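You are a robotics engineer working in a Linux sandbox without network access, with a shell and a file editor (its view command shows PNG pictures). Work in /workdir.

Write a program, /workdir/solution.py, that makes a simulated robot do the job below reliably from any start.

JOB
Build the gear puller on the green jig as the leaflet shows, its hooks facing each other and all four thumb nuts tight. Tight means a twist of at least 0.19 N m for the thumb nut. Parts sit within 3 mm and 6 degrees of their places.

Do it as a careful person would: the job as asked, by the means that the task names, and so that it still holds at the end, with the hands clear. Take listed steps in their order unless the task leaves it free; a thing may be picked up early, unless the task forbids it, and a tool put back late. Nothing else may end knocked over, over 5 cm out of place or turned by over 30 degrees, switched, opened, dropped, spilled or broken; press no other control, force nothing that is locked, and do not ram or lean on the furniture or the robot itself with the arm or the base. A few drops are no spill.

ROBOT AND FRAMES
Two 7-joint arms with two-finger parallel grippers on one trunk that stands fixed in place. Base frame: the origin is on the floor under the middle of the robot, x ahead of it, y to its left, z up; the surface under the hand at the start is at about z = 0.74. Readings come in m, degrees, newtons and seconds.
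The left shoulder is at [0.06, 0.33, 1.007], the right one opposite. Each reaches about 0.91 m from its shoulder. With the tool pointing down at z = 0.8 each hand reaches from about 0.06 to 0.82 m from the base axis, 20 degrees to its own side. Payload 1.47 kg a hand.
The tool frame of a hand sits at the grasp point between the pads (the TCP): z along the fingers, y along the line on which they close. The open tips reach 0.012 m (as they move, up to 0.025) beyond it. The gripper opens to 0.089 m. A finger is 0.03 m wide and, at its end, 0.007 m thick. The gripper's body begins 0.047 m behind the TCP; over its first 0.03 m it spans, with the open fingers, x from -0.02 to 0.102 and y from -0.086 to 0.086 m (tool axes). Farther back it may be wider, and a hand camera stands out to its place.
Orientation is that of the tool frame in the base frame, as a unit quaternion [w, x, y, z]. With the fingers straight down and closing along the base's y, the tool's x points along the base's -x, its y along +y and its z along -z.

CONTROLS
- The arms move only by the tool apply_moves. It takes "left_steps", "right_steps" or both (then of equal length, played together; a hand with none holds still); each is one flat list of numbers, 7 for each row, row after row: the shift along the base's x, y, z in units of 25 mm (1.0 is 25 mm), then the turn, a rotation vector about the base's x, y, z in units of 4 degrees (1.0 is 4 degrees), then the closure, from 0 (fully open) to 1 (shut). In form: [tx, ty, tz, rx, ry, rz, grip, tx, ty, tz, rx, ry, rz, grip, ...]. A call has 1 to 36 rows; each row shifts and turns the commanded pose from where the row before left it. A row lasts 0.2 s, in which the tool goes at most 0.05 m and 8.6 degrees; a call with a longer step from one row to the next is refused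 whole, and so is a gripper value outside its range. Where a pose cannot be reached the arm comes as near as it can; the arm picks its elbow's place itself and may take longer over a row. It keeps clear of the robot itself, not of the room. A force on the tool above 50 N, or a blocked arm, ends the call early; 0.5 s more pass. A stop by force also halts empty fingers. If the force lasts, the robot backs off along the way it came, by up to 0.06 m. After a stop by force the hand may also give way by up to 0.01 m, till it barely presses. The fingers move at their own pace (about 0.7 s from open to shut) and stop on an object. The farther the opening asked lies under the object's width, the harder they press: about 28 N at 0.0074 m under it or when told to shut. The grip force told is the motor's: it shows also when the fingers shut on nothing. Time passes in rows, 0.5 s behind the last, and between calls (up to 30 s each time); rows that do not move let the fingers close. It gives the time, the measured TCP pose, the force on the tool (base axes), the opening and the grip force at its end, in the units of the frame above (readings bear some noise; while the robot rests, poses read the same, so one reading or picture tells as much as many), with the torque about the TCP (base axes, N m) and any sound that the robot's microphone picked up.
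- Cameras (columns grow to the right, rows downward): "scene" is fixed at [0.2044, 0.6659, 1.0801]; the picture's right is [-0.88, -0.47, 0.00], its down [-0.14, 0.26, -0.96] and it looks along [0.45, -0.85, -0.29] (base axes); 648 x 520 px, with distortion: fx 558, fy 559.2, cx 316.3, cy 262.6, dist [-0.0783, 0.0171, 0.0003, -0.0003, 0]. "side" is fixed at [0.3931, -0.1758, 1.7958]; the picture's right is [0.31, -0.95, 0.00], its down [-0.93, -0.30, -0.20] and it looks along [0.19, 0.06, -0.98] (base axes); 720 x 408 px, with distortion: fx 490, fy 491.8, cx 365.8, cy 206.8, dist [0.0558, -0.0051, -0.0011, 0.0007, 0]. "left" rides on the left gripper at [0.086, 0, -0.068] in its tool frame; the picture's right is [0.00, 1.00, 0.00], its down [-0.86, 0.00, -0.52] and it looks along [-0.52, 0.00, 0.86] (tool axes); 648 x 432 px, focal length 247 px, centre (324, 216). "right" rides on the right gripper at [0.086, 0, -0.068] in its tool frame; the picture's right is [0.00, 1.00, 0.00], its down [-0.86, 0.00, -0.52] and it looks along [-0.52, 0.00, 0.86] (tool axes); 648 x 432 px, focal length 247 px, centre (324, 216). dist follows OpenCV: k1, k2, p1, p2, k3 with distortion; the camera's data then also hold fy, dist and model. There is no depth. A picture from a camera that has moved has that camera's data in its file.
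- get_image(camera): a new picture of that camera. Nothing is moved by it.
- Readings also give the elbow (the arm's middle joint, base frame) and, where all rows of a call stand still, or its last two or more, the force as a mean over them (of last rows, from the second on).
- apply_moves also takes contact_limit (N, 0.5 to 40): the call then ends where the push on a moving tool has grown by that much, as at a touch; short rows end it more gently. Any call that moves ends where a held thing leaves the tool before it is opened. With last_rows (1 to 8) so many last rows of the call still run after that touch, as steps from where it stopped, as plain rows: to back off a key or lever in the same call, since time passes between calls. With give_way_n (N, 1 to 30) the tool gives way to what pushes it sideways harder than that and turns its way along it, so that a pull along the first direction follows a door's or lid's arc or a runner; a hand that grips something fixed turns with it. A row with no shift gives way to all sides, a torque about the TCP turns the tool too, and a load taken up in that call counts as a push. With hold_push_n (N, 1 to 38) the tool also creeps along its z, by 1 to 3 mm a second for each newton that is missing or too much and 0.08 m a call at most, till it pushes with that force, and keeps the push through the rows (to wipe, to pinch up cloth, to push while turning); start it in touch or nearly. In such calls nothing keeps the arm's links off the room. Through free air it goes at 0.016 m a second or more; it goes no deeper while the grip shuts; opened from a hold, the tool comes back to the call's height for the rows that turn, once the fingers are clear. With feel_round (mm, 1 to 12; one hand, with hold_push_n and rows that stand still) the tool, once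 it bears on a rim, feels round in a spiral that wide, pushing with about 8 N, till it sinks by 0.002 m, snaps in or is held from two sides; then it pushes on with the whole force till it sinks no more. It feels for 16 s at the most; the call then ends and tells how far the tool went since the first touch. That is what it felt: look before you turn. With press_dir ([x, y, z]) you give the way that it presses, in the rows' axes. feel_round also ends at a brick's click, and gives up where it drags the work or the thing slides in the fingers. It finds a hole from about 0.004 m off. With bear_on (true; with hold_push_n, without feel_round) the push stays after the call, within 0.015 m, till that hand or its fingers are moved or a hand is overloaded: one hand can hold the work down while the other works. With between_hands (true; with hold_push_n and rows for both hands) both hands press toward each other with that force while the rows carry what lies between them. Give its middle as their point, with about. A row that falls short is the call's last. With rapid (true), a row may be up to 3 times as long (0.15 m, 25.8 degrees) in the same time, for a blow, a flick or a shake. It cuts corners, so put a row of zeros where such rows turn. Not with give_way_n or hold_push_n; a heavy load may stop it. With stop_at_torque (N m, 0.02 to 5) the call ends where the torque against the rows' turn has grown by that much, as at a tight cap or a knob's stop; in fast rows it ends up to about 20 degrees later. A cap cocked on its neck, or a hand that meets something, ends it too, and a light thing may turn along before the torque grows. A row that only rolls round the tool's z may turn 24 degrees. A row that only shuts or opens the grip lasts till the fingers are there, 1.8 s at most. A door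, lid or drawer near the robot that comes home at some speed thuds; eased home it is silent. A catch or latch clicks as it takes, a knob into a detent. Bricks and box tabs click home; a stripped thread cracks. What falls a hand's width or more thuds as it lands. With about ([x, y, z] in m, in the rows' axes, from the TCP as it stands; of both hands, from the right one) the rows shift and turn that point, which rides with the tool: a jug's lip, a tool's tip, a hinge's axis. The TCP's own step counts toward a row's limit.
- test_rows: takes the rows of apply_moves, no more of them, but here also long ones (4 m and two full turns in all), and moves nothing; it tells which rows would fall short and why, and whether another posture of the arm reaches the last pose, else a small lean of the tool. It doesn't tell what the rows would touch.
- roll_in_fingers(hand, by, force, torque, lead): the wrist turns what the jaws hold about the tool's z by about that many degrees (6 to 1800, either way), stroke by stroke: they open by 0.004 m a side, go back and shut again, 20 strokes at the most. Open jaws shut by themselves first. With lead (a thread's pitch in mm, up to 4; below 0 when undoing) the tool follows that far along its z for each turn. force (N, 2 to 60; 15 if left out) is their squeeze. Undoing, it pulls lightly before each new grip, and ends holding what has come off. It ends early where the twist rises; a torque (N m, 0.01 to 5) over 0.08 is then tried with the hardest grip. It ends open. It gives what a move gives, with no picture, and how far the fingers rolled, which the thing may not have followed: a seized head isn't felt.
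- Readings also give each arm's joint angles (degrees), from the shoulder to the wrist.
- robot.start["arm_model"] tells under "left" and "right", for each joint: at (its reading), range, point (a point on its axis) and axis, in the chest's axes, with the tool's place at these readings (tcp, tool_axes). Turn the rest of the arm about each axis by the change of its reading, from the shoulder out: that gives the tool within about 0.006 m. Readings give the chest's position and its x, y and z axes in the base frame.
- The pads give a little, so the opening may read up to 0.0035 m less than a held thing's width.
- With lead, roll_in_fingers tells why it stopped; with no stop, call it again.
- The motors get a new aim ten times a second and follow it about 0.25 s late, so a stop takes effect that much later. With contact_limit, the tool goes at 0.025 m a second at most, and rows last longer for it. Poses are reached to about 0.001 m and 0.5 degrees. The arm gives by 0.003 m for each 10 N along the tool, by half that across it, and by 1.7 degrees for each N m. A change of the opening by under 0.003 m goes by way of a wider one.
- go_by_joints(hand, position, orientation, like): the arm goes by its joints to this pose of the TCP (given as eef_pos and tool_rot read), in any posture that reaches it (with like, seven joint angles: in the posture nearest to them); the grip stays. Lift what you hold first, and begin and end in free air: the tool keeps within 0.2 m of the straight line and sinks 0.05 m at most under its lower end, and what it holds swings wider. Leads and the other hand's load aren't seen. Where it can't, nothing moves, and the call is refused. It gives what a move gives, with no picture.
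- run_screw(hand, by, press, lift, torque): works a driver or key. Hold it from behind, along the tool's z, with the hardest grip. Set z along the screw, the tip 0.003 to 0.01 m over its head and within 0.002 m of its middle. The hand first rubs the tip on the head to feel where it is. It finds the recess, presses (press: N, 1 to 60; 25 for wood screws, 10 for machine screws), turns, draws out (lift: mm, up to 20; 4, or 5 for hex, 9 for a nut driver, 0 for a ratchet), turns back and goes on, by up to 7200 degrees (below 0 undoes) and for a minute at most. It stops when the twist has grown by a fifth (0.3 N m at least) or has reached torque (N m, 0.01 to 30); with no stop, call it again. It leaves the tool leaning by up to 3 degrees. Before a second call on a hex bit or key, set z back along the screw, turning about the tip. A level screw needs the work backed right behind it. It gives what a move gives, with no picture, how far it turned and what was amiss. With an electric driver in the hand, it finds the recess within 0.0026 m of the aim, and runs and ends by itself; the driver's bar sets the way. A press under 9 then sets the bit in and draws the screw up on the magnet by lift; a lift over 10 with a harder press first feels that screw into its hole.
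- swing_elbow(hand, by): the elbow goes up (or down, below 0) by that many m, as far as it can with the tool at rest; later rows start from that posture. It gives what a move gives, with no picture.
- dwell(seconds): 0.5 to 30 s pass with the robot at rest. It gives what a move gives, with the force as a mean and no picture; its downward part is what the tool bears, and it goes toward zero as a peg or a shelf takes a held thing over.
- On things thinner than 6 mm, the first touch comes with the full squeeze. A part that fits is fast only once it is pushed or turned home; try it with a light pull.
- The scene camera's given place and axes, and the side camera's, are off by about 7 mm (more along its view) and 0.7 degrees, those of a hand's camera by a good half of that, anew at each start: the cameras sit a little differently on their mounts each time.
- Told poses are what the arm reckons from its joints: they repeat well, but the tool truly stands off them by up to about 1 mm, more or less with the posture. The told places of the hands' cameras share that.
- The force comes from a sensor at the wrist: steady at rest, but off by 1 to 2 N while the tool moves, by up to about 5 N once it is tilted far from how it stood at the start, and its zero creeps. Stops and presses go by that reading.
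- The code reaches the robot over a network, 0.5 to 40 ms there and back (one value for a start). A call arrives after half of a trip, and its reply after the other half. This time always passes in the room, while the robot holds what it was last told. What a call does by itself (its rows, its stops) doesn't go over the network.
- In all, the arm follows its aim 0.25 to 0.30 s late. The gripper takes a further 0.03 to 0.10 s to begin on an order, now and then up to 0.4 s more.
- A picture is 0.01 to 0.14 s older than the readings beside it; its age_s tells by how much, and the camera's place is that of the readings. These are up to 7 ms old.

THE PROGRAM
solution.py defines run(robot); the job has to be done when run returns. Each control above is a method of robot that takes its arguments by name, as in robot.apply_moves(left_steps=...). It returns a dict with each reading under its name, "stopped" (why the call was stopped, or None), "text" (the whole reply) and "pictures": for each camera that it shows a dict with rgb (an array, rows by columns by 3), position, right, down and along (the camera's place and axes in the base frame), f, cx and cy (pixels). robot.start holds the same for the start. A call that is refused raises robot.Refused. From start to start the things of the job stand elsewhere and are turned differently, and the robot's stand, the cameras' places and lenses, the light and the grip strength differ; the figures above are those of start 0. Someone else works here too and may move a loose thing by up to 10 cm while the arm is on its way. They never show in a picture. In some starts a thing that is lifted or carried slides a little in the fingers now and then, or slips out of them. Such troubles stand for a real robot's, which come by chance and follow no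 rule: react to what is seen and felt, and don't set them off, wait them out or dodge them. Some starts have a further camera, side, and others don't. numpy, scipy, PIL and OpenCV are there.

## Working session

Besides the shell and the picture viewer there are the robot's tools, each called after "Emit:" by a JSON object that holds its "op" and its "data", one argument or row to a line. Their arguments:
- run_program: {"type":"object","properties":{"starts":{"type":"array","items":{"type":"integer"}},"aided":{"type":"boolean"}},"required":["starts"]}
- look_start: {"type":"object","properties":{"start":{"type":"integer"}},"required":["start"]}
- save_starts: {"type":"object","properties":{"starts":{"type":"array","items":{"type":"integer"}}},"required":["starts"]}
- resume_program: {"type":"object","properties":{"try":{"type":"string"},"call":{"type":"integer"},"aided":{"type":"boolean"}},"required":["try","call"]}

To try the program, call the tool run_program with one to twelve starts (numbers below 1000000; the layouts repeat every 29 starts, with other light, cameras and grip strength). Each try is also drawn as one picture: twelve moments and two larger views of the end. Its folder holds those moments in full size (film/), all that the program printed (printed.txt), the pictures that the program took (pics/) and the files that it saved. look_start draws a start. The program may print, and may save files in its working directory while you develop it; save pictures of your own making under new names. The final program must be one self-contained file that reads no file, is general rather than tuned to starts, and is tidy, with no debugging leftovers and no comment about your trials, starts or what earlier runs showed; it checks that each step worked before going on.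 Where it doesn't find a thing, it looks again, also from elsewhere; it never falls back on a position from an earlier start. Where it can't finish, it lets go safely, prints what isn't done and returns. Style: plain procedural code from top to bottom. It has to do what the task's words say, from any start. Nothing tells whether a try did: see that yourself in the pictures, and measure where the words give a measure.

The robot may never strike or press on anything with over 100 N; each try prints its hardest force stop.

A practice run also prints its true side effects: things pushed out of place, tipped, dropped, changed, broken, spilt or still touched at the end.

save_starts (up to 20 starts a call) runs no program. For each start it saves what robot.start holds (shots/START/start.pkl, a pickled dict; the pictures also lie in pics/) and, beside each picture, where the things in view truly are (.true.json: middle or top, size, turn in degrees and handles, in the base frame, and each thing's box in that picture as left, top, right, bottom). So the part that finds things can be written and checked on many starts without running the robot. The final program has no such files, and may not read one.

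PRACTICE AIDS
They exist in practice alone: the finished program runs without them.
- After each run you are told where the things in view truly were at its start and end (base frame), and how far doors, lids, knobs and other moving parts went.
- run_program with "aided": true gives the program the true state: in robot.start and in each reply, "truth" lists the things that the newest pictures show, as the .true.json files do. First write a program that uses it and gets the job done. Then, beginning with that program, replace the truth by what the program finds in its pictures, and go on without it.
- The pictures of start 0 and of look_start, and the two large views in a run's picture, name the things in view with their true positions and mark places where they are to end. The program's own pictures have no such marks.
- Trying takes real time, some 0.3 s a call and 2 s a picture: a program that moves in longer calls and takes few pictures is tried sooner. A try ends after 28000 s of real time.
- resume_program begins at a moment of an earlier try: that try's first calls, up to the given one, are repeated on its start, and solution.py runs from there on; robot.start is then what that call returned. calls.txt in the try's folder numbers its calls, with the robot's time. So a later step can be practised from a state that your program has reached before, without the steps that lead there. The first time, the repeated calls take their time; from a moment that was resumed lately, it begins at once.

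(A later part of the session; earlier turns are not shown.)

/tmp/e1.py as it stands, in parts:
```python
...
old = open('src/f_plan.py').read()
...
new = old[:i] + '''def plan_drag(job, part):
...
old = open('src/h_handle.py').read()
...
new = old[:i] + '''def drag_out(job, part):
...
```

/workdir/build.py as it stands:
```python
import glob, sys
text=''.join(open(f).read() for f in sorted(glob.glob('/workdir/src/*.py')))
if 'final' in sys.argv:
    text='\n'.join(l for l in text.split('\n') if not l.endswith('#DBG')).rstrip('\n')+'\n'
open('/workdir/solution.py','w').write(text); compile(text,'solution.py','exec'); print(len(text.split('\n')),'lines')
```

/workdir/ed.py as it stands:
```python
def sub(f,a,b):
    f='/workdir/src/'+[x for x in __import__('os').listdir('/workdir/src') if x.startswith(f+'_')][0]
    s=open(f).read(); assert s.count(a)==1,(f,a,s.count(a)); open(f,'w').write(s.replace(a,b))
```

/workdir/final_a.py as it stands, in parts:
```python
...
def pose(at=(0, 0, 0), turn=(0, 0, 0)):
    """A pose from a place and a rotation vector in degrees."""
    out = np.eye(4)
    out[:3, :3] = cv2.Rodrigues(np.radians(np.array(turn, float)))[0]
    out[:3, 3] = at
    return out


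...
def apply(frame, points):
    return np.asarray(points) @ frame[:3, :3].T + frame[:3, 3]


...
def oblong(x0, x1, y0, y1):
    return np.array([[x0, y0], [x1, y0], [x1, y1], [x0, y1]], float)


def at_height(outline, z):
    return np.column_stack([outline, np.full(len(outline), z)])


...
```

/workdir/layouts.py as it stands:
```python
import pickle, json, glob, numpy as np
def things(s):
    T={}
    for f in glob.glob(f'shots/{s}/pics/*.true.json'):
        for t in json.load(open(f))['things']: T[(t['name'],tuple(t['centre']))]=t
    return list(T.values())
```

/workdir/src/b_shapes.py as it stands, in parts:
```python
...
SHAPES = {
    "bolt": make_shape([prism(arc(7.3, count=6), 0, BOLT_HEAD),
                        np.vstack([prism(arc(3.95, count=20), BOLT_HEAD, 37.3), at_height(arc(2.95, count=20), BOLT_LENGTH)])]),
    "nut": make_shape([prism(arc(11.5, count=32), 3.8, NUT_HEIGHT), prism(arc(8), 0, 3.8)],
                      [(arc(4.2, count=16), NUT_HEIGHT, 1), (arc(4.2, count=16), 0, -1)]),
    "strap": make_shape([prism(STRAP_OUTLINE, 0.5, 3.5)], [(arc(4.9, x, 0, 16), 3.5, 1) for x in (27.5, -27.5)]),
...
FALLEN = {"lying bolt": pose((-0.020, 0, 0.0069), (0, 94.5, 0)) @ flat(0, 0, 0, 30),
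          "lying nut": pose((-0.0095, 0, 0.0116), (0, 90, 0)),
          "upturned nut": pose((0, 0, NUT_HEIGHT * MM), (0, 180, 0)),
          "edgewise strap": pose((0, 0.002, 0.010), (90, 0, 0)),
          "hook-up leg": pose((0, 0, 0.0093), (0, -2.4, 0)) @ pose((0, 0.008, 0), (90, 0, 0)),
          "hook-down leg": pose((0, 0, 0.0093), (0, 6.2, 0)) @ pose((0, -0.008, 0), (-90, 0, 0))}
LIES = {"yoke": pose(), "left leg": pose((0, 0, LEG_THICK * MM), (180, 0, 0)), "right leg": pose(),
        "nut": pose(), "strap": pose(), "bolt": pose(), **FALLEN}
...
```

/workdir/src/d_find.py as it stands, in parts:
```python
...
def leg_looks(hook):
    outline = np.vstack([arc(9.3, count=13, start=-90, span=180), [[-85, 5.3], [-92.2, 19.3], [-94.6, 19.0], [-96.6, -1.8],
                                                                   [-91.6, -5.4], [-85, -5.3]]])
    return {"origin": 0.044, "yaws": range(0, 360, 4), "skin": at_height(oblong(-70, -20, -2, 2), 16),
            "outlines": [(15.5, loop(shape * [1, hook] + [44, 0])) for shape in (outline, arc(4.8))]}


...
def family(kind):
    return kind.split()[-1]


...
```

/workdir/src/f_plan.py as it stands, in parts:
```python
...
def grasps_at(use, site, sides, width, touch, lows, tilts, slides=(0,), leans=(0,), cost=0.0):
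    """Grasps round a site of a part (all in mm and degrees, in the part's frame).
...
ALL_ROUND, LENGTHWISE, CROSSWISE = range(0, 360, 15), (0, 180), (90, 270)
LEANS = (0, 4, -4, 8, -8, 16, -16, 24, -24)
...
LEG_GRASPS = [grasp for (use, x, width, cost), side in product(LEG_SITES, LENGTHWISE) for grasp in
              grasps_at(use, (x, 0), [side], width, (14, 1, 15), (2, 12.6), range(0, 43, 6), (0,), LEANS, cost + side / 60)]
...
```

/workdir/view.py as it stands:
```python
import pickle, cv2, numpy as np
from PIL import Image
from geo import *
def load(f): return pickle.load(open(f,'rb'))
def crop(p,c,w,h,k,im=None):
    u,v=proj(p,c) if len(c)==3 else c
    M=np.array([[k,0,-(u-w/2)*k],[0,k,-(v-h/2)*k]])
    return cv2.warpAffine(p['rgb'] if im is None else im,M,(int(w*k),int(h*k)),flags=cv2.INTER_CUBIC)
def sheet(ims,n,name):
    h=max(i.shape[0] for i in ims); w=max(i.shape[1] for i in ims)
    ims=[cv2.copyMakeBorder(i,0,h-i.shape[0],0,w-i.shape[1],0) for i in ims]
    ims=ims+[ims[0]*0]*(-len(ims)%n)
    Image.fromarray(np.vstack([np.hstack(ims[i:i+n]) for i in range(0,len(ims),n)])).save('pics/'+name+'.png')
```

View /workdir/pics/m.png

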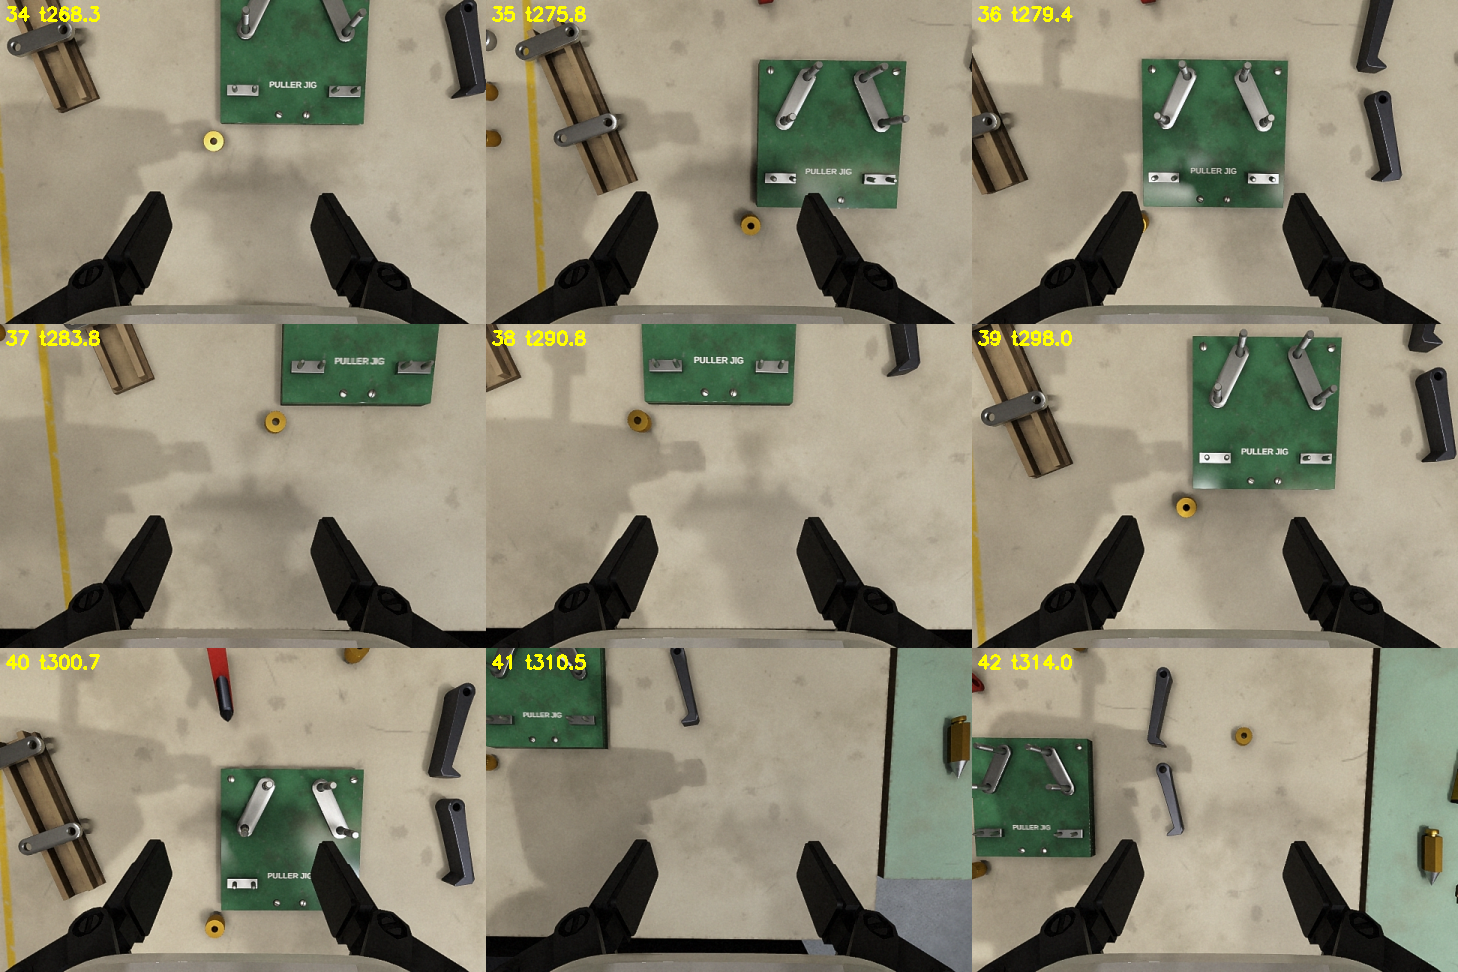

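```bash
cd /workdir && python3 - <<'EOF'
exec(open('off.py').read())
C=apply(pose((0,.008,0),(90,0,0)),SHAPES['yoke']['corners'])
for rng in (np.arange(20,40,.1),np.arange(-40,-20,.1)):
    h=[-apply(pose(turn=(0,t,0)),C)[:,2].min() for t in rng]
    eye=[-apply(pose(turn=(0,t,0)),C[np.abs(C[:,0])<.02])[:,2].min() for t in rng]
    k=[i for i in range(len(rng)) if h[i]-eye[i]<1e-5]; k=k[-1] if rng[0]>0 else k[0]; print(rng[k],h[k])
EOF
cat > /tmp/e7.py <<'EOF'
from ed import sub
sub('b', '''          "hook-up leg": pose((0, 0, 0.0093)''', '''          "head-down yoke": pose((0, 0, 0.0383), (0, 27, 0)) @ pose((0, 0.008, 0), (90, 0, 0)),
          "tip-down yoke": pose((0, 0, 0.0369), (0, -32, 0)) @ pose((0, 0.008, 0), (90, 0, 0)),
          "hook-up leg": pose((0, 0, 0.0093)''')
sub('d', '''def spindle_outline(steps):''', '''def upended_looks(sense):
    """A yoke that stands on one eye and on the end of its spindle that lies in this sense along x."""
    sides = [(68, 5, 24, 7.5), (40, -15, 5, 7.5), (68, -58, -40, 5), (52, -38, -20, 5), (12, 35, 55, 5)]
    return {"yaws": range(0, 360, 4), "skin": at_height(oblong(10 * sense, 18 * sense, -3, 3), 72), "handicap": 0.04,
            "outlines": [(z, np.array([[start * sense, y], [end * sense, y]])) for z, start, end, half in sides for y in (half, -half)]}


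def spindle_outline(steps):''')
sub('d', '''    "left leg": leg_looks(-1),''', '''    "head-down yoke": upended_looks(1),
    "tip-down yoke": upended_looks(-1),
    "left leg": leg_looks(-1),''')
sub('f', '''    "left leg": LEG_GRASPS,''', '''    "head-down yoke": grasps_at("turn", (9, 0), LENGTHWISE, 16, (8, 54, 66), (48,), range(0, 43, 6), (0,), LEANS[:7]),
    "tip-down yoke": grasps_at("turn", (-10, 0), LENGTHWISE, 16, (8, 52, 64), (46,), range(0, 43, 6), (0,), LEANS[:7]),
    "left leg": LEG_GRASPS,''')
sub('f', '''# Where an edgewise strap comes to lie, seen from itself, when it is let go of at a slant.
TOPPLED = pose((0, 0.002, 0), (30, 0, 0)) @ pose((0, 0.017, 0))
''', '''# Where a part that stands on edge comes to lie, seen from itself, when it is let go of at a slant.
TOPPLED = {kind: pose((0, 0.008, 0), (35, 0, 0)) @ pose((0, 0, 0.008), (-90, 0, 0)) @ LIES[kind]
           for kind in ("head-down yoke", "tip-down yoke")}
TOPPLED["edgewise strap"] = pose((0, 0.002, 0), (30, 0, 0)) @ pose((0, 0.017, 0))
''')
sub('h', '''    if wanted == "strap":
        hold["held"], hold["part"]["kind"] = hold["held"] @ TOPPLED, wanted''', '''    if kind in TOPPLED:
        hold["held"], hold["part"]["kind"] = hold["held"] @ TOPPLED[kind], wanted''')
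sub('h', "Gets a held part the right way up: a strap or a lying part by the way it is put down, any other with both hands.", "Gets a held part the right way up: by the way it is put down if that will do, or else with both hands.")
sub('h', '''    A flat strap is never taken for an edgewise one here, since from its end that looks like any straight edge.''',
'''    A flat strap or yoke is never taken to stand on edge here, since from its end that looks like any straight edge.''')
sub('h', '''    kinds = ["strap"] if old["kind"] == "strap" else [kind for kind in LIES if family(kind) == family(old["kind"])]''',
'''    kinds = [kind for kind in LIES if family(kind) == family(old["kind"]) and (old["kind"] in FALLEN or kind not in TOPPLED)]''')
EOF
python3 /tmp/e7.py && python3 build.py && cat off.py | head -60
```

```text
28.40000000000012 0.03794874769784198
-32.29999999999989 0.03682490241137019
1883 lines
import glob, pickle, time, json, sys
for f in sorted(glob.glob('/workdir/src/*.py')): exec(compile(open(f).read(),f,'exec'))
from view import load, sheet
from layouts import things
np.set_printoptions(precision=2,suppress=True,linewidth=170)
def oldpic(f):
    p=load(f); eef=np.eye(4); eef[:3,:3]=p['R']; eef[:3,3]=p['tcp']
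    return dict(rgb=p['rgb'],smooth=cv2.GaussianBlur(p['rgb'].astype(np.float32),(0,0),0.6),f=247.1,centre=np.array([p['cx'],p['cy']])-.5,tool=eef,opening=p['opening'],truth=p['truth'],hand=p['hand'])
def oldsurvey(s):
    out=[]
    for h in ('left','right'):
        P=[oldpic('runs/005_start%d/sv_%s%d.pkl'%(s,h,i)) for i in range(6)]
        m,f=camera_mount(P)
        for p in P: set_mount(p,m)
        out+=P
    return out
def overlay(pic,items,c=None,w=648,h=432,k=2,g=.7):
    "items: (shape, frame in camera, blockers)"
    u,v=(324,216) if c is None else c
    M=np.array([[k,0,-(u-w/2)*k],[0,k,-(v-h/2)*k]])
    im=cv2.warpAffine((255*(pic['rgb']/255.)**g).astype(np.uint8),M,(int(w*k),int(h*k)),flags=cv2.INTER_CUBIC)
    for shape,frame,bl in items:
        sh=visible_edges(pic,shape,frame,bl)
        for q in to_pixels(pic,apply(frame,shape['points'][sh]))*k+M[:,2]:
            cv2.circle(im,(int(q[0]*16),int(q[1]*16)),14,(255,0,255),-1,cv2.LINE_AA,4)
    return im
NAMES={'puller bolt':'bolt','thumb nut':'nut','link strap':'strap','red puller yoke':'yoke'}
def true_parts(T):
    out=[]
    for t in T:
        k=NAMES.get(t['name']); x,y,_=t['centre']; z=t['foot_top_z'][0]
        if t['name']=='puller leg':
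            hook=1 if t['tilt']<90 else -1
            out.append(('right leg' if hook>0 else 'left leg',flat(x,y,z,t['yaw']+90*hook)@flat(.0437,-.005*hook,0)))
        elif k: out.append((k,flat(x,y,z,t['yaw']+(90 if k=='yoke' else 0))))
    return out
def load_run(name):
    "pictures (list) and views (list of (index, line, items))"
    d='runs/'+name+'/'; files=[f for f in sorted(glob.glob(d+'pics/*.png'),key=lambda f:int(f.split('/')[-1].split('_')[0])) if not f.split('/')[-1].startswith('000')]
    metas,views=[],[]
    with open(d+'meta.pkl','rb') as f:
        while True:
            try: r=pickle.load(f)
            except EOFError: break
            if r[0]=='picture': metas.append(r)
            else: views.append((r[1],r[2],r[3] if isinstance(r[3],list) else [r[3]]))
    last={m[2]:m[3]['mount'] for m in metas}
    def get(i):
        _,_,hand,p,truth=metas[i]; p=dict(p); rgb=cv2.imread(files[i])[...,::-1].copy()
        p.update(rgb=rgb,smooth=cv2.GaussianBlur(rgb.astype(np.float32),(0,0),.6),truth=truth,hand=hand,leaflet=get.leaflet)
        set_mount(p,last[hand] if p['mount'] is MOUNT or np.allclose(p['mount'],MOUNT) else p['mount']); return p
    get.count=len(metas); get.leaflet=flat(2,0,TABLE)
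    for l in open(d+'log.txt'):
        if 'leaflet (' in l:
            w=l.split('leaflet (')[1].split(); get.leaflet=flat(float(w[0])*MM,float(w[1])*MM,TABLE,float(w[3][1:].rstrip(')')))
            w=l.split('(')[1].split(); get.jig=flat(float(w[0])*MM,float(w[1])*MM,JIG_TOP,float(w[3][1:].rstrip(')'))); break
    for h in last:
        if np.allclose(last[h],MOUNT): last[h]=camera_mount([get(i) for i in range(min(12,len(metas))) if metas[i][2]==h])[0]
    return get,views
def tile(p,items,text,size=300,span=None,g=.7):
```

```bash
cd /workdir && ls && ls src && diff <(cat src_v10/*) <(cat src/*) | head -150
```

```text
boltstat.py
both.sh
build.py
crop.py
ctest.py
dev1.py
dev2.py
dev3.py
drops.py
dropset.pkl
dropsim.py
droptest.py
dtest.py
ed.py
etest.py
etest2.py
ev.sh
events.sh
exp_drag.py
exp_drag2.py
exp_drop.py
exp_drop2.py
exp_drop3.py
exp_drop4.py
exp_nut.py
exp_ratchet.py
exp_turn.py
exp_weak.py
fallsim.py
far.py
final_a.py
geo.py
heldstat.py
ht.py
jigs.pkl
kin0.py
layouts.py
leafchk.py
lib0.py
logv.sh
look.py
mkdrops.py
mkresume.py
mounts.pkl
mtest.py
natdrops.py
o1.txt
o2.txt
off.py
pics
plansim.py
ps1.txt
ps2.txt
replay.py
runs
searches.py
setsim.py
settle.py
settled1.pkl
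settled2.pkl
settled9.pkl
shots
show_truth.py
solution.py
src
src_v1
src_v10
src_v2
src_v3
src_v4
src_v5
src_v6
src_v7
src_v8
src_v9
start0
stest.py
stocktest.py
t1.py
t2.py
t3.py
t4.py
torq.py
view.py
yokes.pkl
ytest.py
ytile.py
a_geometry.py
b_shapes.py
c_fit.py
d_find.py
e_arm.py
f_plan.py
g_stock.py
h_handle.py
i_seat.py
z_debug.py
209a210,211
>           "head-down yoke": pose((0, 0, 0.0383), (0, 27, 0)) @ pose((0, 0.008, 0), (90, 0, 0)),
>           "tip-down yoke": pose((0, 0, 0.0369), (0, -32, 0)) @ pose((0, 0.008, 0), (90, 0, 0)),
352a355,361
> def upended_looks(sense):
>     """A yoke that stands on one eye and on the end of its spindle that lies in this sense along x."""
>     sides = [(68, 5, 24, 7.5), (40, -15, 5, 7.5), (68, -58, -40, 5), (52, -38, -20, 5), (12, 35, 55, 5)]
>     return {"yaws": range(0, 360, 4), "skin": at_height(oblong(10 * sense, 18 * sense, -3, 3), 72), "handicap": 0.04,
>             "outlines": [(z, np.array([[start * sense, y], [end * sense, y]])) for z, start, end, half in sides for y in (half, -half)]}
> 
> 
391a401,402
>     "head-down yoke": upended_looks(1),
>     "tip-down yoke": upended_looks(-1),
968a980,981
>     "head-down yoke": grasps_at("turn", (9, 0), LENGTHWISE, 16, (8, 54, 66), (48,), range(0, 43, 6), (0,), LEANS[:7]),
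>     "tip-down yoke": grasps_at("turn", (-10, 0), LENGTHWISE, 16, (8, 52, 64), (46,), range(0, 43, 6), (0,), LEANS[:7]),
999,1000c1012,1015
< # Where an edgewise strap comes to lie, seen from itself, when it is let go of at a slant.
< TOPPLED = pose((0, 0.002, 0), (30, 0, 0)) @ pose((0, 0.017, 0))
---
> # Where a part that stands on edge comes to lie, seen from itself, when it is let go of at a slant.
> TOPPLED = {kind: pose((0, 0.008, 0), (35, 0, 0)) @ pose((0, 0, 0.008), (-90, 0, 0)) @ LIES[kind]
>            for kind in ("head-down yoke", "tip-down yoke")}
> TOPPLED["edgewise strap"] = pose((0, 0.002, 0), (30, 0, 0)) @ pose((0, 0.017, 0))
1331c1346
<     A flat strap is never taken for an edgewise one here, since from its end that looks like any straight edge.
---
>     A flat strap or yoke is never taken to stand on edge here, since from its end that looks like any straight edge.
1334c1349
<     kinds = ["strap"] if old["kind"] == "strap" else [kind for kind in LIES if family(kind) == family(old["kind"])]
---
>     kinds = [kind for kind in LIES if family(kind) == family(old["kind"]) and (old["kind"] in FALLEN or kind not in TOPPLED)]
1523c1538
<     """Gets a held part the right way up: a strap or a lying part by the way it is put down, any other with both hands."""
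---
>     """Gets a held part the right way up: by the way it is put down if that will do, or else with both hands."""
1526,1527c1541,1542
<     if wanted == "strap":
<         hold["held"], hold["part"]["kind"] = hold["held"] @ TOPPLED, wanted
---
>     if kind in TOPPLED:
>         hold["held"], hold["part"]["kind"] = hold["held"] @ TOPPLED[kind], wanted
```

```bash
cd /workdir && cp final_a.py solution.py && wc -l solution.py && cat build.py && ls runs/031_start149 | head -30 && ls runs | tail -15
```

```text
1796 solution.py
import glob, sys
text=''.join(open(f).read() for f in sorted(glob.glob('/workdir/src/*.py')))
if 'final' in sys.argv:
    text='\n'.join(l for l in text.split('\n') if not l.endswith('#DBG')).rstrip('\n')+'\n'
open('/workdir/solution.py','w').write(text); compile(text,'solution.py','exec'); print(len(text.split('\n')),'lines')
calls.txt
film
film.png
pics
printed.txt
solution.py
030_start145
030_start146
030_start147
031_start148
031_start149
031_start150
031_start151
031_start152
031_start153
031_start154
031_start155
031_start156
031_start157
031_start158
031_start159
```

```bash
cd /workdir && ls runs/031_start150 runs/031_start150/film && cat runs/031_start150/printed.txt | head && python3 -c "
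from PIL import Image
im=Image.open('runs/031_start150/film.png'); print(im.size)"
```

```text
runs/031_start150:
calls.txt
film
film.png
pics
printed.txt
solution.py

runs/031_start150/film:
00_0s.png
01_39s.png
02_97s.png
03_140s.png
04_198s.png
05_316s.png
06_433s.png
07_663s.png
08_777s.png
09_910s.png
10_1123s.png
11_1290s.png
(1280, 1000)
```

View /workdir/runs/031_start150/film.png

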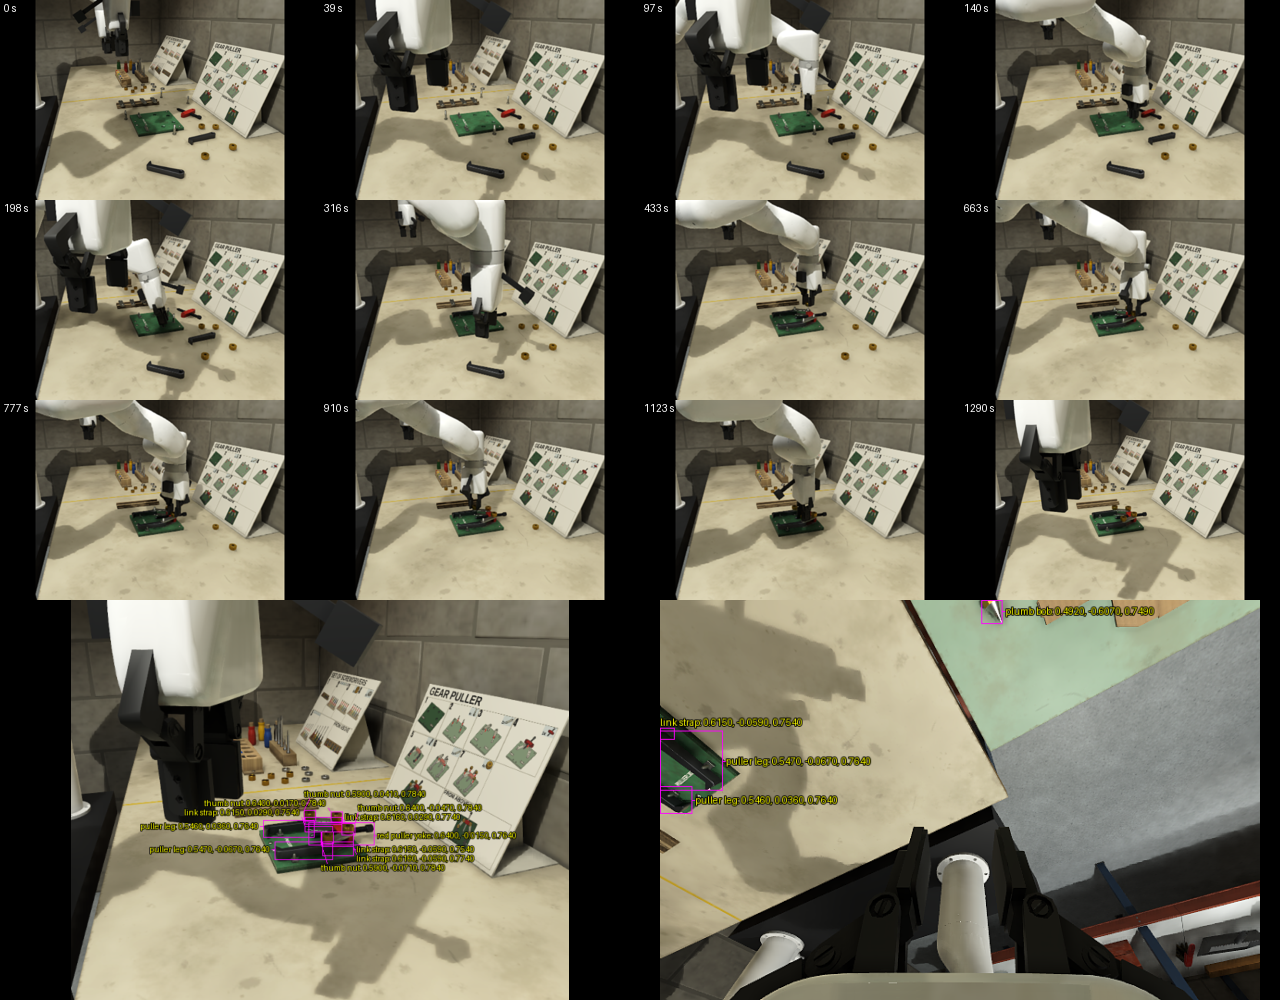

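```bash
cd /workdir && for s in 148 149 150 151 152 153 154 155 156 157 158 159; do echo "== $s: $(cat runs/031_start$s/printed.txt | tr '\n' ' ' | cut -c1-200)"; done; python3 - <<'E'
import glob,os,re,json
from PIL import Image, ImageDraw
W=Image.new('RGB',(4*486,3*324))
for i,s in enumerate(range(148,160)):
    fs=sorted(glob.glob(f'runs/031_start{s}/pics/*.png'),key=lambda f:int(re.match(r'(\d+)',os.path.basename(f)).group(1)))
    print(s,[os.path.basename(f) for f in fs[-3:]])
    im=Image.open(fs[-1]).convert('RGB').resize((486,324))
    ImageDraw.Draw(im).text((5,5),str(s),fill=(255,0,0))
    W.paste(im,((i%4)*486,(i//4)*324))
W.save('/tmp/end31.png')
E
```

```text
== 148: 
== 149: Not done: these parts aren't in place: yoke, left leg, right leg, strap, strap, nut, nut, nut, nut 
== 150: 
== 151: 
== 152: 
== 153: 
== 154: 
== 155: 
== 156: 
== 157: 
== 158: 
== 159: 
148 ['590_right.png', '596_right.png', '648_right.png']
149 ['1119_left.png', '1123_left.png', '1126_left.png']
150 ['645_right.png', '651_right.png', '756_right.png']
151 ['557_right.png', '563_right.png', '619_right.png']
152 ['501_left.png', '507_left.png', '588_left.png']
153 ['537_right.png', '543_right.png', '603_right.png']
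154 ['672_right.png', '678_right.png', '783_right.png']
155 ['697_right.png', '703_right.png', '816_right.png']
156 ['678_right.png', '684_right.png', '731_right.png']
157 ['499_right.png', '505_right.png', '553_right.png']
158 ['498_right.png', '505_right.png', '553_right.png']
159 ['504_right.png', '510_right.png', '591_right.png']
```

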